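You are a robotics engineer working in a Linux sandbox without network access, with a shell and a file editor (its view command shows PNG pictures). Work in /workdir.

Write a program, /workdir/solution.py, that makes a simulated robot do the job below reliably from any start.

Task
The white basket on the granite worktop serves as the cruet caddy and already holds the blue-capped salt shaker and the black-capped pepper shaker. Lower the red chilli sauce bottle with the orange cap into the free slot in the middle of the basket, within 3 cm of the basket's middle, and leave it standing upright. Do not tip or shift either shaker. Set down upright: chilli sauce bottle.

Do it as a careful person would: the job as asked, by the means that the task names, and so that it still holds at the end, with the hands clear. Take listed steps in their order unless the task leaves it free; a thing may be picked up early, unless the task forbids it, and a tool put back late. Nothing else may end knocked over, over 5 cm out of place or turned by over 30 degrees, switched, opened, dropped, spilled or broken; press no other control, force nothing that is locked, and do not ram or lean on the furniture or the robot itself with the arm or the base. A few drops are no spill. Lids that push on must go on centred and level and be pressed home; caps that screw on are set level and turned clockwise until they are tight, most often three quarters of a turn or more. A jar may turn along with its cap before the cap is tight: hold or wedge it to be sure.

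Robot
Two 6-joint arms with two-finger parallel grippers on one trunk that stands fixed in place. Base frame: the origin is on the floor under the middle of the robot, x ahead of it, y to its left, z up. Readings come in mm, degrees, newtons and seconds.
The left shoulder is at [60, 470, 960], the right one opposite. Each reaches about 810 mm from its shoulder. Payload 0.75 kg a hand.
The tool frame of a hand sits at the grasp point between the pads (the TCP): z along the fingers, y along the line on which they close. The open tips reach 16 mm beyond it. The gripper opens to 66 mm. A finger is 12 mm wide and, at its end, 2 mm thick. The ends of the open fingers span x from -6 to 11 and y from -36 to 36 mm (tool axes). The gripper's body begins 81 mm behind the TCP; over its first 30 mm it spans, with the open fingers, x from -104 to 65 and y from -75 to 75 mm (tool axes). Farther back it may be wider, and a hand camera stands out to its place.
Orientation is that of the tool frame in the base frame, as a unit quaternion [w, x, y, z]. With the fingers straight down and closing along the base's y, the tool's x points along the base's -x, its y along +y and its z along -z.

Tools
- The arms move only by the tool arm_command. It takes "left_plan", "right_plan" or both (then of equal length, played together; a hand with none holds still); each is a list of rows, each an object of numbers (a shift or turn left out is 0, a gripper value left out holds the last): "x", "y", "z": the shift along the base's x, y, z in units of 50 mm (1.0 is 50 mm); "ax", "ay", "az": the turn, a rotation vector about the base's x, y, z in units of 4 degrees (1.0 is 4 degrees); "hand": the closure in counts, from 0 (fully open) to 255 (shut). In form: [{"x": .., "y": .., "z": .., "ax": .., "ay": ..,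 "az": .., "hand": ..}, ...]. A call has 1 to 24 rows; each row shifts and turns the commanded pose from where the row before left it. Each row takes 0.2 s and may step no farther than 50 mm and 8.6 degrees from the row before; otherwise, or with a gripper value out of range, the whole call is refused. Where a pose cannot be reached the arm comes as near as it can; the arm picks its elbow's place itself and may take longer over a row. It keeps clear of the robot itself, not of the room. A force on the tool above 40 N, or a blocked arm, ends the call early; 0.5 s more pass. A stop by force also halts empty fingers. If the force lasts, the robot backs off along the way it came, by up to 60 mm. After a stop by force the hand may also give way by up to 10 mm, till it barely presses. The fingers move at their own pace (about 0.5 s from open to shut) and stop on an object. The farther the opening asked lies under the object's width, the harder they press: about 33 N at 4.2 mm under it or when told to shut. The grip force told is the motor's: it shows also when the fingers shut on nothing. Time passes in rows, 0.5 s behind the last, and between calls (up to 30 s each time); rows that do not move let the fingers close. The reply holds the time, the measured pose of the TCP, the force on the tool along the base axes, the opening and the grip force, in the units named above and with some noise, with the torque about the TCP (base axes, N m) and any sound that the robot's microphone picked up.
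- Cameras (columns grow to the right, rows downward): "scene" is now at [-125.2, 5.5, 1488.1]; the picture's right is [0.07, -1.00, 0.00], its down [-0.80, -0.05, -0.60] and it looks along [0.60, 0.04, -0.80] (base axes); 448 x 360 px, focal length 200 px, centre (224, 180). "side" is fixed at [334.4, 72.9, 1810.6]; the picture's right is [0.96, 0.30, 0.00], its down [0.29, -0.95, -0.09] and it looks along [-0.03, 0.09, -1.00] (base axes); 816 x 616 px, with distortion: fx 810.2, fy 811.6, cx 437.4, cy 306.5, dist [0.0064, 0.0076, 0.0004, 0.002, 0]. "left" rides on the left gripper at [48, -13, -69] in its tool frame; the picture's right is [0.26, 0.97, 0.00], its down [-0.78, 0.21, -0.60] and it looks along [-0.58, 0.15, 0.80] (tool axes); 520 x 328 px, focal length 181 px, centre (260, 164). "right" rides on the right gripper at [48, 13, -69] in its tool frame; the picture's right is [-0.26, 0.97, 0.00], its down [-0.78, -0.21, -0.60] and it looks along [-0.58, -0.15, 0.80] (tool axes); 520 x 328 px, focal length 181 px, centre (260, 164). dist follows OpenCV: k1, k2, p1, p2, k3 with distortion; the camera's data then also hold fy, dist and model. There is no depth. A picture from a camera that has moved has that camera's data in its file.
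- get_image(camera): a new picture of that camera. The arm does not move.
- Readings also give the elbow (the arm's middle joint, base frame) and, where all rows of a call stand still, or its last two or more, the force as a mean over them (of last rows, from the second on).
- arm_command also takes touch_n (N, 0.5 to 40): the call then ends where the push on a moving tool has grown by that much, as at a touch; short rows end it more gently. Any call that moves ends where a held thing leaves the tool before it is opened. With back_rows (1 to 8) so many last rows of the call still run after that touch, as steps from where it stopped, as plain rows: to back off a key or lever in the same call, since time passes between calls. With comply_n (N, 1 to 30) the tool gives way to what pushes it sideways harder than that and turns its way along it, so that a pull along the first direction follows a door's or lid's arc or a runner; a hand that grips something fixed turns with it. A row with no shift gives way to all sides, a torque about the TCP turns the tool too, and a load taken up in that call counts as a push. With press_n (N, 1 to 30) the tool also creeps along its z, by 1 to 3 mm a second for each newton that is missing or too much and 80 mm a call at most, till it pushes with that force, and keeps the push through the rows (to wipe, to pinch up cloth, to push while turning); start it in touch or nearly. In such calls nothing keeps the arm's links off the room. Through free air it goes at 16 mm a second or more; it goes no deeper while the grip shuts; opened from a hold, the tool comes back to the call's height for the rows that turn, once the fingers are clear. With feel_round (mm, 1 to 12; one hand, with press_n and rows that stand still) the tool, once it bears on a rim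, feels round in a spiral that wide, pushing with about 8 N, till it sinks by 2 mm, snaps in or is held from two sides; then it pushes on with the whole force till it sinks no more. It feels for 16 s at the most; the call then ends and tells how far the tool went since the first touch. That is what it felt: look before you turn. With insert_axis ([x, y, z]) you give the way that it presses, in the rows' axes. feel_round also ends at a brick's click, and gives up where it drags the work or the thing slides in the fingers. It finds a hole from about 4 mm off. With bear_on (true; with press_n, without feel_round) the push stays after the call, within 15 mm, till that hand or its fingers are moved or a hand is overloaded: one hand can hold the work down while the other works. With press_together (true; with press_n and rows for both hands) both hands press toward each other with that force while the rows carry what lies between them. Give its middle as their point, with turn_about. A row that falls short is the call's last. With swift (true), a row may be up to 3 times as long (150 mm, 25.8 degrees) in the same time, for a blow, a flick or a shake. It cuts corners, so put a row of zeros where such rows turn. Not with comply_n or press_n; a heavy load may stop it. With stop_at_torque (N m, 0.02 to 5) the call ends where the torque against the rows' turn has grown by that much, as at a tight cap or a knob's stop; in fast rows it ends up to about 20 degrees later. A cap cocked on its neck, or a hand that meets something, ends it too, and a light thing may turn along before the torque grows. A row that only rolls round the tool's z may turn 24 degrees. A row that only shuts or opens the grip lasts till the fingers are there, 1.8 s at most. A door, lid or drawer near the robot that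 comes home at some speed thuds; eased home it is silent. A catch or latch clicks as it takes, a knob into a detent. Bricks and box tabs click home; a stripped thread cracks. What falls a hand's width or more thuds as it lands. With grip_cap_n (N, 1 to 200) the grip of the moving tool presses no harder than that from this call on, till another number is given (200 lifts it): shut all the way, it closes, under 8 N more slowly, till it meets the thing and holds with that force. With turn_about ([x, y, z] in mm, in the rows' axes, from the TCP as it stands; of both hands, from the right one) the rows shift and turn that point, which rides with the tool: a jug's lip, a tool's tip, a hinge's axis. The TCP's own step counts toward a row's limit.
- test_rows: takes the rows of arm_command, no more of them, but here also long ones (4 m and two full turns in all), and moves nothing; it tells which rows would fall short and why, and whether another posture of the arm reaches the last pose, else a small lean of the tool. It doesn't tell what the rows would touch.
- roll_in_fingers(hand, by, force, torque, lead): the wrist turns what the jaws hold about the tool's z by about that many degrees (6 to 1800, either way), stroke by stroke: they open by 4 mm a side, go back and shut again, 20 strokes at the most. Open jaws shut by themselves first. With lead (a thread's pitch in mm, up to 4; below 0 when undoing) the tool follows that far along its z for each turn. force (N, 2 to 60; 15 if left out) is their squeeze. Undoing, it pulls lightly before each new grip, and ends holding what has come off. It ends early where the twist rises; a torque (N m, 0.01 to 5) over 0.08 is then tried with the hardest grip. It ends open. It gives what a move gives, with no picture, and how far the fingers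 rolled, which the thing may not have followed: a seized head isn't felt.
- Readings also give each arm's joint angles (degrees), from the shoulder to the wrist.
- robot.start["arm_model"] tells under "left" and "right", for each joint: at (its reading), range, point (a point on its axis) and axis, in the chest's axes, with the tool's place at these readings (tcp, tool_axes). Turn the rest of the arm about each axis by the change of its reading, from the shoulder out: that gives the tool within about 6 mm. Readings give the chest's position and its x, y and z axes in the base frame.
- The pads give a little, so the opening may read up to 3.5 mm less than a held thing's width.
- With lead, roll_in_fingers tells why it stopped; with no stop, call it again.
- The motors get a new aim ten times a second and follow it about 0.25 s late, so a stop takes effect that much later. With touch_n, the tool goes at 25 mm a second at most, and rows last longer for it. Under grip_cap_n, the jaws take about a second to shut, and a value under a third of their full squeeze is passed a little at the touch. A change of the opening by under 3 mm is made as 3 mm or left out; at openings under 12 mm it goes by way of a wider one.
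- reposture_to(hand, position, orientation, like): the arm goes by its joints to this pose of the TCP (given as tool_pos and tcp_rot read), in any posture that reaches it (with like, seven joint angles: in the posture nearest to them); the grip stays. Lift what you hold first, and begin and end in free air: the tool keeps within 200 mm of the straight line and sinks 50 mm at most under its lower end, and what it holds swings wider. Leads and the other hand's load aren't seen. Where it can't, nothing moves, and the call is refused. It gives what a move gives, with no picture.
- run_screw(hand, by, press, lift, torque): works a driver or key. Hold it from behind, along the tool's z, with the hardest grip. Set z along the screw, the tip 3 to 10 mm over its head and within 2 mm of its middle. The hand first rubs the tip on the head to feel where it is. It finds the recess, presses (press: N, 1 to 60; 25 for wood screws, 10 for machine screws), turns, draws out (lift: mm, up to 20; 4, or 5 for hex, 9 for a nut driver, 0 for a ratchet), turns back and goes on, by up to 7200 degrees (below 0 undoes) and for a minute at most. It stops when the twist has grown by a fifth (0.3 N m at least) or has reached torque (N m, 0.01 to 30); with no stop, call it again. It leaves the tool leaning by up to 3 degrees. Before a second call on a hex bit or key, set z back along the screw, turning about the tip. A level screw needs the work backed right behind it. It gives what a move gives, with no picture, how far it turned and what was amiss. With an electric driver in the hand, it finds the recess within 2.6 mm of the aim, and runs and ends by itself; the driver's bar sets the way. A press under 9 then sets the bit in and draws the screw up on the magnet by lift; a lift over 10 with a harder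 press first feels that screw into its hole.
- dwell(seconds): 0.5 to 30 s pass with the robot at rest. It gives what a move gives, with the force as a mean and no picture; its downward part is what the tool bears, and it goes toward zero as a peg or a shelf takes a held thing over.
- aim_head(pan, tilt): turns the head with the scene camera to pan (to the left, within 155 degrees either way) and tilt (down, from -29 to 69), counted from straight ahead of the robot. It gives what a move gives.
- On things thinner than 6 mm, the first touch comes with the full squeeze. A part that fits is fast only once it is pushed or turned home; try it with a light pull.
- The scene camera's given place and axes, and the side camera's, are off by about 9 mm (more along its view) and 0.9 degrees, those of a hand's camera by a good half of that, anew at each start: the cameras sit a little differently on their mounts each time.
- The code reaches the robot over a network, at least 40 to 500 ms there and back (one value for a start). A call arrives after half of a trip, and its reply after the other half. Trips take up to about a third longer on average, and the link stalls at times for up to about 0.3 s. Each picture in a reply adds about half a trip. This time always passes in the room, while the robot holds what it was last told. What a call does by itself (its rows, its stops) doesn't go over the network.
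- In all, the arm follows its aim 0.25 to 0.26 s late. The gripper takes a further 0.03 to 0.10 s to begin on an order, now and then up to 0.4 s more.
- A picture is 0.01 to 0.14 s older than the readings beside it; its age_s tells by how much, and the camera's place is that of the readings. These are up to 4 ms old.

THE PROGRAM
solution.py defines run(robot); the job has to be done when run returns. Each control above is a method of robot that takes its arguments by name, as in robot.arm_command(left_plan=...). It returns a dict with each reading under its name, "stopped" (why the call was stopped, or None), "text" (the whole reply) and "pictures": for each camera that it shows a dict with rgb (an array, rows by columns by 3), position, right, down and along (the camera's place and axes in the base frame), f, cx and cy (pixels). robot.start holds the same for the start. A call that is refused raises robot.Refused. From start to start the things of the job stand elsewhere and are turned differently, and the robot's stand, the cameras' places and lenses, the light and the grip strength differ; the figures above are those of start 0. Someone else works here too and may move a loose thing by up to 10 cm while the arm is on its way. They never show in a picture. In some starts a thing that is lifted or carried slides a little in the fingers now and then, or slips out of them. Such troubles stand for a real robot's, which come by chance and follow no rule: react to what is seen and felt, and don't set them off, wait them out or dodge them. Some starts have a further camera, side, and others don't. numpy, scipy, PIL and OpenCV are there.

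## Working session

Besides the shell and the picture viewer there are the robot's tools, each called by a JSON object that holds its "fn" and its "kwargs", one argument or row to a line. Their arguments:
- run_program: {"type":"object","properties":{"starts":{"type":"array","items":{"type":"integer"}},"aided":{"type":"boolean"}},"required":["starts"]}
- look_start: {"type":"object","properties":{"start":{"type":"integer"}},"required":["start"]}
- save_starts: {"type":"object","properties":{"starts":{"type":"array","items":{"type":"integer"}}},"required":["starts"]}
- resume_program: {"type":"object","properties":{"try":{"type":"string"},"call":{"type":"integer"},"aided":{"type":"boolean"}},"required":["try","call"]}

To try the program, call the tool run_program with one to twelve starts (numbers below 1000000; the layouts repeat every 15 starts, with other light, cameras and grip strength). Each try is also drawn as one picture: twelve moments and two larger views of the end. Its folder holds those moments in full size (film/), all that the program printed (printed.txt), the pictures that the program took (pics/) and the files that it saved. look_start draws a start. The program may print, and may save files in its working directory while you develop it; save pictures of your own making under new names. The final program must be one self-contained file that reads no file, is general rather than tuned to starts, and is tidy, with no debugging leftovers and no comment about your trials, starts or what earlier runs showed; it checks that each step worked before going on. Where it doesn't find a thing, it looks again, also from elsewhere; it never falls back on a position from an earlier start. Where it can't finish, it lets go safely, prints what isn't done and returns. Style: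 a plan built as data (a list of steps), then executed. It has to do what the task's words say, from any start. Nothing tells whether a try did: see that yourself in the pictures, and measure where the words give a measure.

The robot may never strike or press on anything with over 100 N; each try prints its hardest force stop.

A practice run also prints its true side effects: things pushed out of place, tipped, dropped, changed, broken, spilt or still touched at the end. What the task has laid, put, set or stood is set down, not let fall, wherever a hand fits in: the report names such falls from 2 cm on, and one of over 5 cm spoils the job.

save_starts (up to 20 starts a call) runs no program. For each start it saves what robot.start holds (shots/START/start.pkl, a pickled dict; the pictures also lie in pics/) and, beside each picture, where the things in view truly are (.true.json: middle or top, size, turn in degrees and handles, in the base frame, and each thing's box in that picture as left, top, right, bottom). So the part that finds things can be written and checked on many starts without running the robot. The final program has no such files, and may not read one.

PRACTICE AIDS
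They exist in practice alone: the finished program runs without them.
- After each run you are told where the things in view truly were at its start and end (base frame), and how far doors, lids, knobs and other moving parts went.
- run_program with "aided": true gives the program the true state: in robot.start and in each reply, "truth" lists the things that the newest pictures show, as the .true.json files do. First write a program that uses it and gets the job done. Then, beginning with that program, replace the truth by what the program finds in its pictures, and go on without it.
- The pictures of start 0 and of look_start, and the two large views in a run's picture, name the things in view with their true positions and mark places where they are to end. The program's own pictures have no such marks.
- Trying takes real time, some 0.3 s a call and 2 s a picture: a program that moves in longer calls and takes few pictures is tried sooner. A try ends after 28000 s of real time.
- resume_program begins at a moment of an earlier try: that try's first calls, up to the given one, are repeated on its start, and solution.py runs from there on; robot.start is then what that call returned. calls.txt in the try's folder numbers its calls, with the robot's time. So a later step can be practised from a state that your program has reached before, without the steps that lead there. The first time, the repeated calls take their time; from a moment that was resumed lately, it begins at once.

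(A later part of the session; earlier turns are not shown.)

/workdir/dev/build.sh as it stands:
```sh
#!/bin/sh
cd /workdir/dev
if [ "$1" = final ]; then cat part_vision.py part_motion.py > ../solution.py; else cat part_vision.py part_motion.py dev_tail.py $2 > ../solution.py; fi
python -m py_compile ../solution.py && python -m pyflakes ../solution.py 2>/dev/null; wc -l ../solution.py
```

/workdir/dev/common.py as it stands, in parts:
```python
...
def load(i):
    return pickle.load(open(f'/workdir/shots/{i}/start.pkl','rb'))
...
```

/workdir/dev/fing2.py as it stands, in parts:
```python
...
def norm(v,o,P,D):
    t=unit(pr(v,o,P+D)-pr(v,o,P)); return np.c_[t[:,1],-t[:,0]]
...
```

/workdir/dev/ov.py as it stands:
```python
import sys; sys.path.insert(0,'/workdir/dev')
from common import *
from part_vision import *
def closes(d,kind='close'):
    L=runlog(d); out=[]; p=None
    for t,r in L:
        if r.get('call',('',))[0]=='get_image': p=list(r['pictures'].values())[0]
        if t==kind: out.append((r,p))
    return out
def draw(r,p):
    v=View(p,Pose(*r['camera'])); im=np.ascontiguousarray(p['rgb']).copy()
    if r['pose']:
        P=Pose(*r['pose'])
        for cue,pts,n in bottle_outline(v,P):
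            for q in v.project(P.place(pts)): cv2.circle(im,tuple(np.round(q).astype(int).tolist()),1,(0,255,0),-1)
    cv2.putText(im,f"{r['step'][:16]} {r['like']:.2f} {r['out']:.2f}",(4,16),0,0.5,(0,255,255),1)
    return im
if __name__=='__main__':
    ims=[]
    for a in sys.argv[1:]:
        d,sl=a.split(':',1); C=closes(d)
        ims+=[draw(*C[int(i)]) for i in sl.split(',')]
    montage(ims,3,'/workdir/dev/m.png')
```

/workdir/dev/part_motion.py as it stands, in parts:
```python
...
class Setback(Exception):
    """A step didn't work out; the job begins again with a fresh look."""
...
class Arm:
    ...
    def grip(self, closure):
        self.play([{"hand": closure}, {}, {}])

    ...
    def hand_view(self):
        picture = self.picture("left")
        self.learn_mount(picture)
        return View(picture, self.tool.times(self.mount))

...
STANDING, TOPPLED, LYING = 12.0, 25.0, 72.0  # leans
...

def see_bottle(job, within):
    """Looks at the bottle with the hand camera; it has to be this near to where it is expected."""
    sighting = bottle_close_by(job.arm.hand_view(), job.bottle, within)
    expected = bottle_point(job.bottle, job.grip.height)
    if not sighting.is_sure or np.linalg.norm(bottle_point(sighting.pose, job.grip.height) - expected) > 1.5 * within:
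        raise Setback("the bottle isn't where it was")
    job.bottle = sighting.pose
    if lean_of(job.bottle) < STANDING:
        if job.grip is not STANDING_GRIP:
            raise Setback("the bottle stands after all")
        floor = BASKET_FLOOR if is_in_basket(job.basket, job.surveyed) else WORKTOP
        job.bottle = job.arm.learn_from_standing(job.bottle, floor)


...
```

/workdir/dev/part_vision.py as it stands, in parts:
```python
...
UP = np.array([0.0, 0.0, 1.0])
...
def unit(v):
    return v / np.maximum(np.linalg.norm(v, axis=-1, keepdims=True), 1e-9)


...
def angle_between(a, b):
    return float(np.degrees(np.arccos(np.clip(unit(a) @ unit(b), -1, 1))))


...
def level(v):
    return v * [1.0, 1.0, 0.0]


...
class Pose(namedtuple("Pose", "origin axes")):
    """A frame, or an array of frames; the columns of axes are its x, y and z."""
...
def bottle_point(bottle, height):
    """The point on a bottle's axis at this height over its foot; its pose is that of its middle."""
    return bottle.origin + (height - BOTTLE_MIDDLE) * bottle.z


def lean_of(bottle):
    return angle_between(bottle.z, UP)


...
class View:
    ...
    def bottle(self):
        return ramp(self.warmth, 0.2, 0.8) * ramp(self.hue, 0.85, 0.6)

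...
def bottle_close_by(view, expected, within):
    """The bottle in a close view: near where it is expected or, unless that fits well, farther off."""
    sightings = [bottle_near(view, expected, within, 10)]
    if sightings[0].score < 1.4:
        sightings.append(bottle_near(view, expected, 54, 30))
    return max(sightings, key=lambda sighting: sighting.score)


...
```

{"fn": "run_program", "kwargs": {
  "starts": [110,113,116,117,118,121]
}}

```text
start 110: the program ran to its end; ended at 66 s after 49 calls; force stops 0; side effects: none; picture: runs/013_start110/film.png
truly, at the start (base frame, mm): chilli sauce bottle middle [333.0, 118.0, 964.0], turned 83.0 degrees; white basket top [478.0, 195.0, 884.0], turned -90.0 degrees; salt shaker middle [478.0, 270.0, 932.0], turned -90.0 degrees; pepper shaker middle [478.0, 120.0, 932.0], turned -90.0 degrees; lid middle [333.0, 118.0, 1043.0], turned 83.0 degrees; salt flip cap middle [476.0, 270.0, 982.0], turned to -0.0 degrees (shut 0.0, open 125.0); pepper flip cap middle [476.0, 120.0, 982.0], turned to -0.0 degrees (shut 0.0, open 125.0); white basket middle [478.0, 195.0, 925.0], turned -90.0 degrees; lid middle [745.0, 495.0, 1102.0], turned -95.0 degrees; oats jar middle [745.0, 495.0, 996.0], turned -95.0 degrees; tap spout middle [668.0, -239.0, 968.0], turned to 0.0 degrees (shut -25.0, open 20.0)
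truly, at the end (base frame, mm): chilli sauce bottle middle [478.0, 196.0, 968.0], turned 102.0 degrees; white basket top [478.0, 195.0, 884.0], turned -90.0 degrees; salt shaker middle [478.0, 270.0, 932.0], turned -90.0 degrees; pepper shaker middle [478.0, 120.0, 932.0], turned -90.0 degrees; yellow plate middle [480.0, -420.0, 895.0], turned -90.0 degrees; salt flip cap middle [476.0, 270.0, 982.0], turned to -0.0 degrees (shut 0.0, open 125.0); lid middle [478.0, 196.0, 1047.0], turned 102.0 degrees; lemon reamer middle [480.0, -615.0, 915.0], turned -90.0 degrees; steel scourer middle [375.0, -685.0, 896.0], turned -90.0 degrees; white basket middle [478.0, 195.0, 925.0], turned -90.0 degrees; pepper flip cap middle [476.0, 120.0, 982.0], turned to -0.0 degrees (shut 0.0, open 125.0); tap spout middle [668.0, -239.0, 968.0], turned to 0.0 degrees (shut -25.0, open 20.0); tap lever middle [740.0, -330.0, 997.0], turned to -0.0 degrees (shut 0.0, open 28.0); yellow cup middle [420.0, -795.0, 905.0], turned -90.0 degrees; patterned plate middle [753.0, -520.0, 1003.0], turned -90.0 degrees; plate stand middle [720.0, -520.0, 948.0], turned -90.0 degrees
truly, parts that move: salt flip cap turns from 0 (shut) to 125 (open) degrees: -0 at the start, -0 to -0 on the way, -0 at the end; pepper flip cap turns from 0 (shut) to 125 (open) degrees: -0 at the start, -0 to -0 on the way, -0 at the end; tap spout turns from -25 (shut) to 20 (open) degrees: 0 at the start, 0 to 0 on the way, 0 at the end; tap lever turns from 0 (shut) to 28 (open) degrees: -0 at the start, -0 to -0 on the way, -0 at the end
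DEV bottle belief off by [-41. -91.   0.]
Couldn't look at the bottle closely: the bottle isn't where it was.
DEV basket belief off by [-91. -41.   0.]
The bottle stands upright between the shakers, 2 mm from the basket's middle.

start 113: the program ran to its end; ended at 92 s after 81 calls; force stops 0; side effects: none; picture: runs/013_start113/film.png
truly, at the start (base frame, mm): chilli sauce bottle middle [408.0, 134.0, 964.0], turned -165.0 degrees; white basket top [542.0, 195.0, 884.0], turned -90.0 degrees; salt shaker middle [542.0, 270.0, 932.0], turned -90.0 degrees; pepper shaker middle [542.0, 120.0, 932.0], turned -90.0 degrees; yellow plate middle [480.0, -420.0, 895.0], turned -90.0 degrees; lemon reamer middle [480.0, -615.0, 915.0], turned -90.0 degrees; lid middle [408.0, 134.0, 1043.0], turned -165.0 degrees; salt flip cap middle [540.0, 270.0, 982.0], turned to -0.0 degrees (shut 0.0, open 125.0); steel scourer middle [375.0, -685.0, 896.0], turned -90.0 degrees; pepper flip cap middle [540.0, 120.0, 982.0], turned to -0.0 degrees (shut 0.0, open 125.0); white basket middle [542.0, 195.0, 925.0], turned -90.0 degrees; yellow cup middle [420.0, -795.0, 905.0], turned -90.0 degrees; plate stand middle [720.0, -520.0, 948.0], turned -90.0 degrees; patterned plate middle [754.0, -520.0, 1003.0], turned -90.0 degrees; tap spout middle [668.0, -239.0, 968.0], turned to 0.0 degrees (shut -25.0, open 20.0); tap lever middle [740.0, -330.0, 997.0], turned to -0.0 degrees (shut 0.0, open 28.0)
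truly, at the end (base frame, mm): chilli sauce bottle middle [544.0, 200.0, 968.0], turned -151.0 degrees; white basket top [542.0, 195.0, 884.0], turned -90.0 degrees; salt shaker middle [542.0, 270.0, 932.0], turned -90.0 degrees; pepper shaker middle [542.0, 120.0, 932.0], turned -90.0 degrees; yellow plate middle [480.0, -420.0, 895.0], turned -90.0 degrees; lemon reamer middle [480.0, -615.0, 915.0], turned -90.0 degrees; steel scourer middle [375.0, -685.0, 896.0], turned -90.0 degrees; salt flip cap middle [540.0, 270.0, 982.0], turned to -0.0 degrees (shut 0.0, open 125.0); lid middle [544.0, 200.0, 1047.0], turned -151.0 degrees; yellow cup middle [420.0, -795.0, 905.0], turned -90.0 degrees; plate stand middle [720.0, -520.0, 948.0], turned -90.0 degrees; patterned plate middle [754.0, -520.0, 1003.0], turned -90.0 degrees; tap spout middle [668.0, -239.0, 968.0], turned to 0.0 degrees (shut -25.0, open 20.0); tap lever middle [740.0, -330.0, 997.0], turned to -0.0 degrees (shut 0.0, open 28.0); white basket middle [542.0, 195.0, 925.0], turned -90.0 degrees; pepper flip cap middle [540.0, 120.0, 982.0], turned to -0.0 degrees (shut 0.0, open 125.0)
truly, parts that move: salt flip cap turns from 0 (shut) to 125 (open) degrees: -0 at the start, -0 to -0 on the way, -0 at the end; pepper flip cap turns from 0 (shut) to 125 (open) degrees: -0 at the start, -0 to -0 on the way, -0 at the end; tap spout turns from -25 (shut) to 20 (open) degrees: 0 at the start, 0 to 0 on the way, 0 at the end; tap lever turns from 0 (shut) to 28 (open) degrees: -0 at the start, -0 to -0 on the way, -0 at the end
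DEV bottle belief off by [79. 11.  0.]
Couldn't look at the bottle closely: the bottle isn't where it was.
DEV basket belief off by [-14.  99.   0.]
The bottle stands upright between the shakers, 7 mm from the basket's middle.

start 116: the program ran to its end; ended at 73 s after 55 calls; force stops 0; side effects: none; picture: runs/013_start116/film.png
truly, at the start (base frame, mm): chilli sauce bottle middle [495.0, 64.0, 964.0], turned 66.0 degrees; white basket top [639.0, 221.0, 884.0], turned -90.0 degrees; salt shaker middle [639.0, 296.0, 932.0], turned -90.0 degrees; pepper shaker middle [639.0, 146.0, 932.0], turned -90.0 degrees; lid middle [495.0, 64.0, 1043.0], turned 66.0 degrees; salt flip cap middle [637.0, 296.0, 982.0], turned to -0.0 degrees (shut 0.0, open 125.0); pepper flip cap middle [637.0, 146.0, 982.0], turned to -0.0 degrees (shut 0.0, open 125.0); white basket middle [639.0, 221.0, 925.0], turned -90.0 degrees; lid middle [745.0, 445.0, 1102.0], turned -95.0 degrees; oats jar middle [745.0, 445.0, 996.0], turned -95.0 degrees
truly, at the end (base frame, mm): chilli sauce bottle middle [644.0, 226.0, 968.0], turned 83.0 degrees; white basket top [639.0, 221.0, 884.0], turned -90.0 degrees; salt shaker middle [639.0, 296.0, 932.0], turned -90.0 degrees; pepper shaker middle [639.0, 146.0, 932.0], turned -90.0 degrees; yellow plate middle [480.0, -470.0, 895.0], turned -90.0 degrees; lemon reamer middle [480.0, -665.0, 915.0], turned -90.0 degrees; tap spout middle [668.0, -289.0, 968.0], turned to 0.0 degrees (shut -25.0, open 20.0); steel scourer middle [375.0, -735.0, 896.0], turned -90.0 degrees; salt flip cap middle [637.0, 296.0, 982.0], turned to -0.0 degrees (shut 0.0, open 125.0); lid middle [644.0, 226.0, 1047.0],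 turned 83.0 degrees; tap lever middle [740.0, -380.0, 997.0], turned to -0.0 degrees (shut 0.0, open 28.0)
truly, parts that move: salt flip cap turns from 0 (shut) to 125 (open) degrees: -0 at the start, -0 to -0 on the way, -0 at the end; pepper flip cap turns from 0 (shut) to 125 (open) degrees: -0 at the start, -0 to -0 on the way, -0 at the end; tap spout turns from -25 (shut) to 20 (open) degrees: 0 at the start, 0 to 0 on the way, 0 at the end; tap lever turns from 0 (shut) to 28 (open) degrees: -0 at the start, -0 to -0 on the way, -0 at the end; left window catch slides from 0 (shut) to 12 (open) mm: -0 at the start, -0 to -0 on the way, -0 at the end; left sliding window slides from 0 (shut) to 380 (open) mm: 0 at the start, 0 to 0 on the way, 0 at the end; washer water tap turns from 0 (shut) to 90 (open) degrees: 0 at the start, 0 to 0 on the way, 0 at the end
DEV bottle belief off by [  -8. -100.    0.]
Couldn't look at the bottle closely: the bottle isn't where it was.
DEV basket belief off by [-100.   -8.    0.]
The bottle stands upright between the shakers, 4 mm from the basket's middle.

start 117: the program ran to its end; ended at 79 s after 55 calls; force stops 0; side effects: none; picture: runs/013_start117/film.png
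truly, at the start (base frame, mm): chilli sauce bottle middle [292.0, 236.0, 964.0], turned -67.0 degrees; white basket top [539.0, 245.0, 884.0], turned -90.0 degrees; salt shaker middle [539.0, 320.0, 932.0], turned -90.0 degrees; pepper shaker middle [539.0, 170.0, 932.0], turned -90.0 degrees; lemon reamer middle [480.0, -565.0, 915.0], turned -90.0 degrees; yellow plate middle [480.0, -370.0, 895.0], turned -90.0 degrees; steel scourer middle [375.0, -635.0, 896.0], turned -90.0 degrees; lid middle [292.0, 236.0, 1043.0], turned -67.0 degrees; salt flip cap middle [537.0, 320.0, 982.0], turned to -0.0 degrees (shut 0.0, open 125.0); yellow cup middle [420.0, -745.0, 905.0], turned -90.0 degrees; plate stand middle [720.0, -470.0, 948.0], turned -90.0 degrees; patterned plate middle [754.0, -470.0, 1003.0], turned -90.0 degrees; white basket middle [539.0, 245.0, 925.0], turned -90.0 degrees; pepper flip cap middle [537.0, 170.0, 982.0], turned to -0.0 degrees (shut 0.0, open 125.0); vinegar bottle middle [565.0, -815.0, 1004.0], turned -110.0 degrees; tap lever middle [740.0, -280.0, 997.0], turned to -0.0 degrees (shut 0.0, open 28.0)
truly, at the end (base frame, mm): chilli sauce bottle middle [542.0, 245.0, 968.0], turned -53.0 degrees; white basket top [539.0, 245.0, 884.0], turned -90.0 degrees; salt shaker middle [539.0, 320.0, 932.0], turned -90.0 degrees; pepper shaker middle [539.0, 170.0, 932.0], turned -90.0 degrees; lemon reamer middle [480.0, -565.0, 915.0], turned -90.0 degrees; yellow plate middle [480.0, -370.0, 895.0], turned -90.0 degrees; steel scourer middle [375.0, -635.0, 896.0], turned -90.0 degrees; yellow cup middle [420.0, -745.0, 905.0], turned -90.0 degrees; lid middle [542.0, 245.0, 1047.0], turned -53.0 degrees; salt flip cap middle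 [537.0, 320.0, 982.0], turned to -0.0 degrees (shut 0.0, open 125.0); plate stand middle [720.0, -470.0, 948.0], turned -90.0 degrees; patterned plate middle [754.0, -470.0, 1003.0], turned -90.0 degrees; vinegar bottle middle [565.0, -815.0, 1004.0], turned -110.0 degrees; pepper flip cap middle [537.0, 170.0, 982.0], turned to -0.0 degrees (shut 0.0, open 125.0); tap lever middle [740.0, -280.0, 997.0], turned to -0.0 degrees (shut 0.0, open 28.0); tap spout middle [668.0, -189.0, 968.0], turned to 0.0 degrees (shut -25.0, open 20.0)
truly, parts that move: salt flip cap turns from 0 (shut) to 125 (open) degrees: -0 at the start, -0 to -0 on the way, -0 at the end; pepper flip cap turns from 0 (shut) to 125 (open) degrees: -0 at the start, -0 to -0 on the way, -0 at the end; tap lever turns from 0 (shut) to 28 (open) degrees: -0 at the start, -0 to -0 on the way, -0 at the end; tap spout turns from -25 (shut) to 20 (open) degrees: 0 at the start, 0 to 0 on the way, 0 at the end
DEV bottle belief off by [ 96. -29.   0.]
Couldn't come close to it: the bottle isn't where it was.
DEV basket belief off by [-29.  96.   0.]
The bottle stands upright between the shakers, 2 mm from the basket's middle.

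start 118: the program ran to its end; ended at 64 s after 49 calls; force stops 0; side effects: none; picture: runs/013_start118/film.png
truly, at the start (base frame, mm): chilli sauce bottle middle [385.0, 124.0, 964.0], turned 151.0 degrees; white basket top [496.0, 195.0, 884.0], turned -90.0 degrees; salt shaker middle [496.0, 270.0, 932.0], turned -90.0 degrees; pepper shaker middle [496.0, 120.0, 932.0], turned -90.0 degrees; yellow plate middle [480.0, -420.0, 895.0], turned -90.0 degrees; lemon reamer middle [480.0, -615.0, 915.0], turned -90.0 degrees; salt flip cap middle [494.0, 270.0, 982.0], turned to -0.0 degrees (shut 0.0, open 125.0); lid middle [385.0, 124.0, 1043.0], turned 151.0 degrees; steel scourer middle [375.0, -685.0, 896.0], turned -90.0 degrees; pepper flip cap middle [494.0, 120.0, 982.0], turned to -0.0 degrees (shut 0.0, open 125.0); white basket middle [496.0, 195.0, 925.0], turned -90.0 degrees; yellow cup middle [420.0, -795.0, 905.0], turned -90.0 degrees; plate stand middle [720.0, -520.0, 948.0], turned -90.0 degrees; patterned plate middle [754.0, -520.0, 1003.0], turned -90.0 degrees; tap spout middle [668.0, -239.0, 968.0], turned to 0.0 degrees (shut -25.0, open 20.0); tap lever middle [740.0, -330.0, 997.0], turned to -0.0 degrees (shut 0.0, open 28.0)
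truly, at the end (base frame, mm): chilli sauce bottle middle [495.0, 194.0, 968.0], turned 167.0 degrees; white basket top [496.0, 195.0, 884.0], turned -90.0 degrees; salt shaker middle [496.0, 270.0, 932.0], turned -90.0 degrees; pepper shaker middle [496.0, 120.0, 932.0], turned -90.0 degrees; yellow plate middle [480.0, -420.0, 895.0], turned -90.0 degrees; lemon reamer middle [480.0, -615.0, 915.0], turned -90.0 degrees; steel scourer middle [375.0, -685.0, 896.0], turned -90.0 degrees; salt flip cap middle [494.0, 270.0, 982.0], turned to -0.0 degrees (shut 0.0, open 125.0); lid middle [494.0, 194.0, 1047.0], turned 167.0 degrees; yellow cup middle [420.0, -795.0, 905.0], turned -90.0 degrees; plate stand middle [720.0, -520.0, 948.0], turned -90.0 degrees; patterned plate middle [754.0, -520.0, 1003.0], turned -90.0 degrees; tap spout middle [668.0, -239.0, 968.0], turned to 0.0 degrees (shut -25.0, open 20.0); tap lever middle [740.0, -330.0, 997.0], turned to -0.0 degrees (shut 0.0, open 28.0); white basket middle [496.0, 195.0, 925.0], turned -90.0 degrees; pepper flip cap middle [494.0, 120.0, 982.0], turned to -0.0 degrees (shut 0.0, open 125.0)
truly, parts that move: salt flip cap turns from 0 (shut) to 125 (open) degrees: -0 at the start, -0 to -0 on the way, -0 at the end; pepper flip cap turns from 0 (shut) to 125 (open) degrees: -0 at the start, -0 to -0 on the way, -0 at the end; tap spout turns from -25 (shut) to 20 (open) degrees: 0 at the start, 0 to 0 on the way, 0 at the end; tap lever turns from 0 (shut) to 28 (open) degrees: -0 at the start, -0 to -0 on the way, -0 at the end
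DEV bottle belief off by [-99. -17.   0.]
Couldn't look at the bottle closely: the bottle isn't where it was.
DEV basket belief off by [-17. -99.   0.]
The bottle stands upright between the shakers, 2 mm from the basket's middle.

start 121: the program ran to its end; ended at 153 s after 133 calls; force stops 0; side effects: chilli sauce bottle tipped; chilli sauce bottle was dropped, not set down; picture: runs/013_start121/film.png
truly, at the start (base frame, mm): chilli sauce bottle middle [392.0, 198.0, 964.0], turned 59.0 degrees; white basket top [563.0, 145.0, 884.0], turned -90.0 degrees; salt shaker middle [563.0, 220.0, 932.0], turned -90.0 degrees; pepper shaker middle [563.0, 70.0, 932.0], turned -90.0 degrees; lid middle [392.0, 198.0, 1043.0], turned 59.0 degrees; yellow plate middle [530.0, -470.0, 895.0], turned -90.0 degrees; lemon reamer middle [530.0, -665.0, 915.0], turned -90.0 degrees; steel scourer middle [425.0, -735.0, 896.0], turned -90.0 degrees; salt flip cap middle [561.0, 220.0, 982.0], turned to -0.0 degrees (shut 0.0, open 125.0); pepper flip cap middle [561.0, 70.0, 982.0], turned to -0.0 degrees (shut 0.0, open 125.0); white basket middle [563.0, 145.0, 925.0], turned -90.0 degrees; tap spout middle [718.0, -289.0, 968.0], turned to 0.0 degrees (shut -25.0, open 20.0); yellow cup middle [470.0, -845.0, 905.0], turned -90.0 degrees; tap lever middle [790.0, -380.0, 997.0], turned to -0.0 degrees (shut 0.0, open 28.0); plate stand middle [770.0, -570.0, 948.0], turned -90.0 degrees; patterned plate middle [804.0, -570.0, 1003.0], turned -90.0 degrees
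truly, at the end (base frame, mm): white basket top [563.0, 145.0, 884.0], turned -90.0 degrees; salt shaker middle [563.0, 220.0, 932.0], turned -90.0 degrees; pepper shaker middle [563.0, 70.0, 932.0], turned -90.0 degrees; yellow plate middle [530.0, -470.0, 895.0], turned -90.0 degrees; lemon reamer middle [530.0, -665.0, 915.0], turned -90.0 degrees; steel scourer middle [425.0, -735.0, 896.0], turned -90.0 degrees; salt flip cap middle [561.0, 220.0, 982.0], turned to -0.0 degrees (shut 0.0, open 125.0); tap spout middle [718.0, -289.0, 968.0], turned to 0.0 degrees (shut -25.0, open 20.0); yellow cup middle [470.0, -845.0, 905.0], turned -90.0 degrees; tap lever middle [790.0, -380.0, 997.0], turned to -0.0 degrees (shut 0.0, open 28.0); plate stand middle [770.0, -570.0, 948.0], turned -90.0 degrees; patterned plate middle [804.0, -570.0, 1003.0], turned -90.0 degrees; white basket middle [563.0, 145.0, 925.0], turned -90.0 degrees
truly, parts that move: salt flip cap turns from 0 (shut) to 125 (open) degrees: -0 at the start, -0 to -0 on the way, -0 at the end; pepper flip cap turns from 0 (shut) to 125 (open) degrees: -0 at the start, -0 to -0 on the way, -0 at the end; tap spout turns from -25 (shut) to 20 (open) degrees: 0 at the start, 0 to 0 on the way, 0 at the end; tap lever turns from 0 (shut) to 28 (open) degrees: -0 at the start, -0 to -0 on the way, -0 at the end
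DEV bottle belief off by [  2. -60.   0.]
Couldn't lift it: stopped in row 10 (left hand): the held thing left the tool; the commanded pose is now the measured one.
Couldn't lift it: stopped in row 11 (left hand): the held thing left the tool; the commanded pose is now the measured one.
Couldn't find the bottle and the basket: the bottle and the basket with its shakers aren't both to be seen.
Couldn't find the bottle and the basket: the bottle and the basket with its shakers aren't both to be seen.
Couldn't find the bottle and the basket: the bottle and the basket with its shakers aren't both to be seen.
Couldn't find the bottle and the basket: the bottle and the basket with its shakers aren't both to be seen.
Couldn't find the bottle and the basket: the bottle and the basket with its shakers aren't both to be seen.
Couldn't find the bottle and the basket: the bottle and the basket with its shakers aren't both to be seen.
Couldn't find the bottle and the basket: the bottle and the basket with its shakers aren't both to be seen.
Couldn't find the bottle and the basket: the bottle and the basket with its shakers aren't both to be seen.
Not done: the bottle isn't known to stand upright in the middle of the basket.
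```

```bash
cd /workdir/dev; python show2.py -v 013_start121 | cut -c1-200 | head -52; python show2.py 011_start121 | cut -c1-200 | head -10;  python show2.py 013_start117 | cut -c1-200 | head -14
```

```text
===== 013_start121
      rows 11 [-16. 125.   9.] -> [301, 400, 1170] F [7, -5, 11] 
clear the view ok  t   3 op 66 foot None lean None q567 [1, 65, -1]
find the bottl ok  t   4 op 66 foot [383, 204, 880] lean 0 q567 [1, 65, -1] r1.73 r1.44 r1.40 r1.23
   grip 158.0 pitch [0.54, -0.54, -0.64] roll 0 basket [556, 154]
      rows 11 [  28. -200.  -55.] -> [325, 203, 1113] F [-7, 9, -8] 
look at the bo ok  t   8 op 66 foot [394, 206, 880] lean 0 q567 [0, 37, 0] c1.70
      rows 8 [ 35.  25. -44.] -> [360, 225, 1076] F [0, -1, 8] 
      rows 2 [-0.  3. -7.] -> [362, 230, 1070] F [0, -2, 7] 
come close to  ok  t  12 op 66 foot [397, 206, 880] lean 0 q567 [-1, 28, 9] c1.70
      rows 8 [ 40. -26. -36.] -> [399, 206, 1024] F [-10, 8, -1] 
      rows 3 [ 3. -3. 10.] -> [402, 202, 1033] F [-12, 7, -4] 
put the finger ok  t  16 op 66 foot [395, 205, 880] lean 0 q567 [2, 23, 7] c1.66
      rows 3 [0 0 0] -> [403, 202, 1034] F [-7, 7, 0] 
grip it        ok  t  18 op 27 foot [395, 204, 880] lean 1 q567 [2, 23, 6] inh [1, 0, -8] c1.64
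      rows 12 [ -2.  -2. 132.] -> [407, 196, 1146] F [0, -3, 2] stopped in row 10 (left hand): the held thing left the tool;
lift it        BAD t  21 op  0 foot [398, 200, 993] lean 1 q567 [0, 46, 8] inh [1, 0, -8]
      rows 3 [0 0 0] -> [408, 196, 1146] F [2, -3, 3] 
let go         ok  t  23 op 66 foot [395, 205, 880] lean 0 q567 [0, 46, 8]
      rows 12 [-108.  204.   24.] -> [302, 398, 1174] F [10, -3, 9] 
clear the view ok  t  26 op 66 foot [395, 205, 880] lean 0 q567 [9, 66, -4]
find the bottl ok  t  27 op 66 foot [387, 178, 904] lean 90 q567 [9, 66, -4] r0.73 r1.53 r1.37 r1.73
   grip 95.0 pitch [0.0, -0.0, -1.0] roll 65 basket [556, 154]
      rows 0 [0 0 0] -> [297, 280, 1152] F [-7, 6, -12] 
      rows 0 [0 0 0] -> [295, 160, 1134] F [-12, 16, -15] 
      rows 3 [ 17. -26. -20.] -> [312, 133, 1116] F [-8, 11, -6] 
look at the bo ok  t  32 op 66 foot [396, 183, 903] lean 90 q567 [6, 106, -66] c1.69
      rows 17 [  44.  -36. -146.] -> [355, 96, 971] F [4, -5, 7] 
come close to  ok  t  37 op 66 foot [388, 179, 910] lean 92 q567 [6, 83, -67] c1.50
      rows 7 [ -3.  -5. -58.] -> [354, 92, 915] F [3, -3, 7] 
      rows 2 [-2. -1. -2.] -> [351, 91, 912] F [-2, 3, 3] 
put the finger ok  t  40 op 66 foot [387, 179, 913] lean 92 q567 [6, 74, -64] c1.39
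      rows 3 [0 0 0] -> [351, 92, 911] F [-1, 3, 4] 
grip it        ok  t  42 op 46 foot [386, 180, 912] lean 92 q567 [6, 74, -64] inh [0, 0, 3] c1.36
      rows 19 [-37.  48. 205.] -> [328, 121, 1022] F [-2, 2, -2] stopped in row 11 (left hand): the held thing left the tool;
lift it        BAD t  46 op  0 foot [363, 209, 1025] lean 93 q567 [6, 93, -63] inh [0, 0, 3]
      rows 3 [0 0 0] -> [328, 121, 1022] F [-3, 2, -2] 
let go         ok  t  48 op 66 foot [387, 179, 913] lean 92 q567 [6, 93, -63]
      rows 9 [-21.  28. 100.] -> [309, 145, 1110] F [-1, 1, -11] 
withdraw the h ok  t  50 op 66 foot [387, 179, 913] lean 92 q567 [6, 110, -61]
      rows 3 [-12.  16.  20.] -> [298, 159, 1132] F [5, -5, -4] 
      rows 0 [0 0 0] -> [301, 276, 1144] F [12, -9, 11] 
      rows 0 [0 0 0] -> [302, 397, 1165] F [6, -4, 11] 
clear the view ok  t  55 op 66 foot [387, 179, 913] lean 92 q567 [1, 66, 8]
      rows 10 [  28. -119.  -15.] -> [327, 282, 1151] F [-11, 9, -14] 
find the bottl BAD t  64 op 66 foot [387, 179, 913] lean 92 q567 [5, 96, 2] r0.67 r0.00 r0.00 r0.00 r0.00 r0.00 r0.00 r0.00 r0.68 r0.00 r0.00 r0.00 r0.62 r0.00 r0.00 r0.00 r0.00 r0.00 r0.00 r0.00
      rows 9 [-27. 118.  19.] -> [303, 397, 1169] F [8, -3, 11] 
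clear the view ok  t  67 op 66 foot [387, 179, 913] lean 92 q567 [13, 67, -11]
      rows 9 [  27. -118.  -17.] -> [327, 282, 1150] F [-10, 8, -14] 
find the bottl BAD t  76 op 66 foot [387, 179, 913] lean 92 q567 [5, 95, 2] r0.64 r0.00 r0.00 r0.00 r0.66 r0.00 r0.00 r0.00 r0.61 r0.00 r0.00 r0.00 r0.00 r0.00 r0.00 r0.00 r0.00 r0.00 r0.00 r0.00
      rows 9 [-27. 118.  19.] -> [304, 398, 1170] F [8, -3, 11] 
clear the view ok  t  79 op 66 foot [387, 179, 913] lean 92 q567 [14, 67, -12]
===== 011_start121
clear the view ok  t   3 op 66 foot None lean None q567 [1, 65, -1]
find the bottl ok  t   4 op 66 foot [383, 204, 880] lean 0 q567 [1, 65, -1] r1.70 r1.42 r1.42 r1.29
   grip 158.0 pitch [0.59, -0.49, -0.64] roll 0 basket [555, 152]
look at the bo ok  t   8 op 66 foot [400, 202, 880] lean 0 q567 [0, 39, 0] c1.75
come close to  ok  t  12 op 66 foot [397, 205, 880] lean 0 q567 [-2, 34, 11] c1.72
put the finger ok  t  14 op 66 foot [396, 205, 880] lean 0 q567 [0, 24, 9] c1.68
grip it        ok  t  16 op 27 foot [396, 204, 880] lean 1 q567 [0, 24, 8] inh [1, 0, -8] c1.67
lift it        ok  t  21 op 27 foot [395, 203, 1007] lean 1 q567 [0, 49, 7] inh [1, 0, -8] c1.57
carry it over  ok  t  26 op 27 foot [569, 153, 1013] lean 0 q567 [0, 59, 7] inh [1, 0, -8] c1.69
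===== 013_start117
clear the view ok  t   3 op 66 foot None lean None q567 [1, 65, 0]
find the bottl ok  t   4 op 66 foot [275, 239, 880] lean 0 q567 [1, 65, 0] r1.74 r1.74 r1.36 r1.16
   grip 158.0 pitch [0.59, -0.49, -0.64] roll 0 basket [522, 249]
look at the bo ok  t   8 op 66 foot [398, 137, 922] lean 49 q567 [-1, 40, 0] c1.22
come close to  BAD t  12 op 66 foot [398, 137, 922] lean 49 q567 [0, 31, 42] c1.16
withdraw the h ok  t  15 op 66 foot [398, 137, 922] lean 49 q567 [0, 53, 42]
clear the view ok  t  19 op 66 foot [398, 137, 922] lean 49 q567 [0, 65, 0]
find the bottl ok  t  20 op 66 foot [275, 239, 880] lean 0 q567 [0, 65, 0] r1.74 r1.75 r1.38 r1.16
   grip 158.0 pitch [0.52, -0.56, -0.64] roll 0 basket [522, 249]
look at the bo ok  t  24 op 66 foot [295, 233, 880] lean 0 q567 [2, 52, -3] c1.74
come close to  ok  t  27 op 66 foot [295, 232, 880] lean 0 q567 [1, 38, -3] c1.68
put the finger ok  t  34 op 66 foot [290, 233, 880] lean 0 q567 [0, 25, -2] c1.71 c1.69
grip it        ok  t  36 op 27 foot [290, 231, 880] lean 1 q567 [0, 24, -2] inh [1, 0, -9] c1.61
```

```bash
cd /workdir/dev; cat > t_drops.py <<'E'
import sys,glob,pickle,numpy as np,os
from part_vision import *
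for d in sorted(glob.glob('/workdir/runs/'+sys.argv[1])):
    try: L=pickle.load(open(d+'/log.pkl','rb'))
    except Exception: continue
    g=None;gf=None;pend=None
    for i,(t,r) in enumerate(L):
        if t=='grip it' and 'left_gripper_force' in r: gf=r['left_gripper_force']; z0=r['left_tool_pos'][2]
        if t=='state' and r['step']=='grip it' and r['ok']:
            if pend:
                b=Pose(*r['bottle']); h=pend[1]
                dv=b.origin-pend[0].origin
                print(pend[2],'-> along %.0f side %.0f lean %.0f'%(dv@h,dv@np.cross(UP,h),lean_of(b))); pend=None
            g=r
        if 'stopped' in r and r['stopped'] and 'left the tool' in r['stopped']:
            z=g['tool_axes'][:,2]; h=unit(level(z))
            heard=[l for l in r['text'].split('\n') if l.startswith('heard')]
            pend=(Pose(*g['bottle']),h,f"{os.path.basename(d)} {t[:8]} F{gf:.0f} op{g['opening']:.0f} rise {r['left_tool_pos'][2]-z0:.0f} lean0 {lean_of(Pose(*g['bottle'])):.0f} {heard}")
    if pend: print(pend[2],'-> LOST')
E
python t_drops.py '0*'; python ov.py 013_start117:0,1
```

```text
Traceback (most recent call last):
  File "/workdir/dev/t_drops.py", line 16, in <module>
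    z=g['tool_axes'][:,2]; h=unit(level(z))
      ~^^^^^^^^^^^^^
TypeError: 'NoneType' object is not subscriptable
```

View /workdir/dev/m.png

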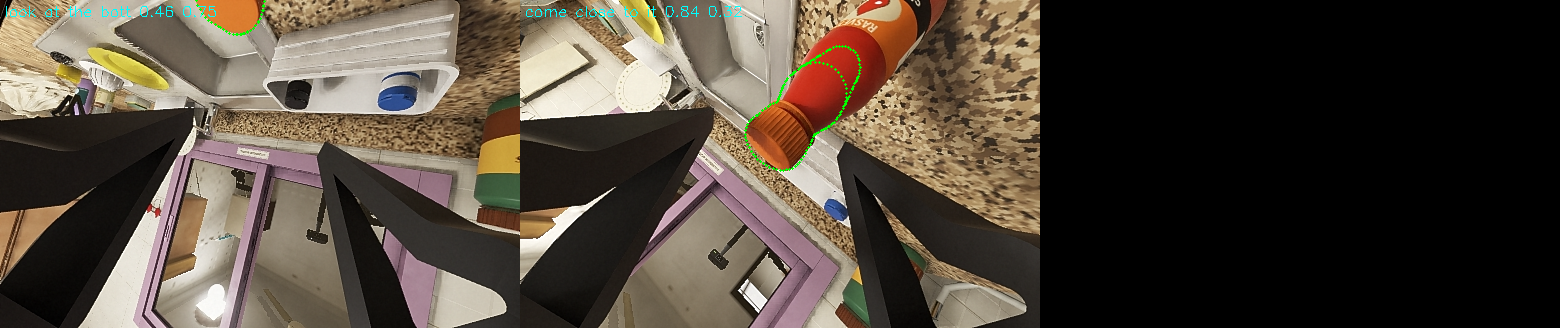

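```bash
cd /workdir/dev; sed -i "s/if 'stopped' in r and r\['stopped'\] and/if g and 'stopped' in r and r['stopped'] and/" t_drops.py; python t_drops.py '0*'; python - <<'E'
import glob,pickle,numpy as np,os,collections
from part_vision import *
R=collections.defaultdict(list)
for d in sorted(glob.glob('/workdir/runs/009*')+glob.glob('/workdir/runs/01*')):
    L=pickle.load(open(d+'/log.pkl','rb'))
    for t,r in L:
        if t=='close' and r['pose']:
            p=Pose(*r['pose']);e=Pose(*r['expected'])
            R[r['step']].append((r['like'],r['out'],angle_between(p.z,e.z),lean_of(p),os.path.basename(d)))
for k,v in R.items():
    a=np.array([x[:4] for x in v]); print(k,len(v),'like',np.round(np.sort(a[:,0])[:4],2),'out',np.round(np.sort(a[:,1])[:4],2),'turned',np.round(np.sort(a[:,2])[-4:]))
E
```

```text
006_start104 lift it F27 op27 rise 119 lean0 1 [] -> along 13 side -9 lean 1
006_start104 lift it F26 op29 rise 103 lean0 1 [] -> along 8 side -7 lean 0
006_start105 lift it F33 op32 rise 115 lean0 1 [] -> along -4 side 11 lean 1
006_start105 lift it F33 op27 rise 123 lean0 1 ['heard: thud'] -> LOST
006_start107 lift it F22 op32 rise 109 lean0 1 [] -> along 1 side 4 lean 1
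008_start0 lift it F33 op26 rise 124 lean0 1 ['heard: thud'] -> along 19 side 9 lean 1
008_start0 lift it F33 op26 rise 95 lean0 1 [] -> along 14 side 6 lean 2
009_start2 lift it F33 op47 rise 100 lean0 88 ['heard: thud'] -> along 39 side 16 lean 88
009_start7 lift it F33 op46 rise 60 lean0 87 [] -> along 1 side -3 lean 87
010_start0 lift it F33 op43 rise 83 lean0 0 ['heard: thud, thud'] -> LOST
010_start104 lift it F27 op46 rise 64 lean0 1 [] -> along 3 side -9 lean 0
010_start104 lift it F25 op44 rise 49 lean0 0 [] -> along 8 side -7 lean 0
010_start105 lift it F33 op45 rise 69 lean0 1 [] -> along -1 side -0 lean 1
010_start107 lift it F22 op46 rise 68 lean0 0 [] -> along -3 side 0 lean 0
010_start4 lift it F19 op41 rise 101 lean0 0 [] -> along -16 side -3 lean 2
011_start119 lift it F28 op26 rise 128 lean0 1 ['heard: thud'] -> along 12 side -12 lean 1
011_start119 lift it F28 op26 rise 96 lean0 1 [] -> along 10 side -0 lean 1
012_start123 lift it F22 op26 rise 103 lean0 1 [] -> along 19 side 11 lean 1
012_start133 lift it F26 op26 rise 64 lean0 1 [] -> along 2 side -3 lean 1
012_start133 lift it F26 op27 rise 114 lean0 1 [] -> along 16 side 5 lean 0
013_start121 lift it F29 op27 rise 112 lean0 1 ['heard: thud'] -> along 22 side -109 lean 92
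013_start121 lift it F29 op46 rise 111 lean0 92 ['heard: thud, thud, thud'] -> LOST
look at the bottle closely 70 like [0.28 0.41 0.46 0.62] out [0.17 0.67 0.71 0.72] turned [ 7.  7. 43. 49.]
come close to it 70 like [0.73 0.73 0.74 0.75] out [0.32 0.62 0.65 0.67] turned [ 3.  3.  3. 23.]
put the fingers round it 94 like [0.57 0.6  0.66 0.67] out [0.45 0.56 0.64 0.65] turned [2. 2. 2. 3.]
grip it 65 like [0.58 0.64 0.65 0.65] out [0.33 0.65 0.65 0.67] turned [2. 2. 3. 5.]
lift it 48 like [0.5  0.52 0.54 0.6 ] out [0.55 0.56 0.58 0.6 ] turned [ 3.  4. 10. 10.]
stand the bottle on the worktop 26 like [0.48 0.49 0.51 0.51] out [0.47 0.48 0.48 0.51] turned [ 5.  5.  7. 11.]
carry it over the slot 40 like [0.68 0.68 0.7  0.7 ] out [0.78 0.8  0.8  0.83] turned [2. 2. 2. 4.]
lower it between the shakers 40 like [0.68 0.7  0.71 0.72] out [0.75 0.76 0.8  0.81] turned [1. 1. 3. 4.]
set it down 131 like [0.68 0.68 0.69 0.69] out [0.77 0.78 0.81 0.82] turned [4. 4. 4. 4.]
check that it stands upright 40 like [0.72 0.74 0.79 0.79] out [0.71 0.77 0.84 0.85] turned [2. 2. 3. 3.]
line it up with the slot 21 like [0.68 0.7  0.7  0.72] out [0.79 0.79 0.8  0.85] turned [1. 1. 1. 1.]
```

```bash
cd /workdir/dev; python - <<'E'
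s=open('part_motion.py').read()
old=s[s.index('def see_bottle(job, within):'):s.index('    job.bottle = sighting.pose\n    if lean_of(job.bottle) < STANDING:')]
new='''def see_bottle(job, within):
    """Looks at the bottle with the hand camera; it has to be this near to where it is expected."""
    sighting = bottle_close_by(job.arm.hand_view(), job.bottle, within)
    if not sighting.is_sure:
        raise Setback("the bottle isn't where it was")
    shift = bottle_point(sighting.pose, job.grip.height) - bottle_point(job.bottle, job.grip.height)
    if np.linalg.norm(shift) > 1.5 * within or angle_between(sighting.pose.z, job.bottle.z) > TOPPLED:
        raise Setback("the bottle has moved")
'''
s=s.replace(old,new)
open('part_motion.py','w').write(s)
E
cat > x_flat.py <<'E'

PITCHES = (25, 30, 20, 35, 40, 45, 15)
E
./build.sh dev x_flat.py
```

```text
1105 ../solution.py
```

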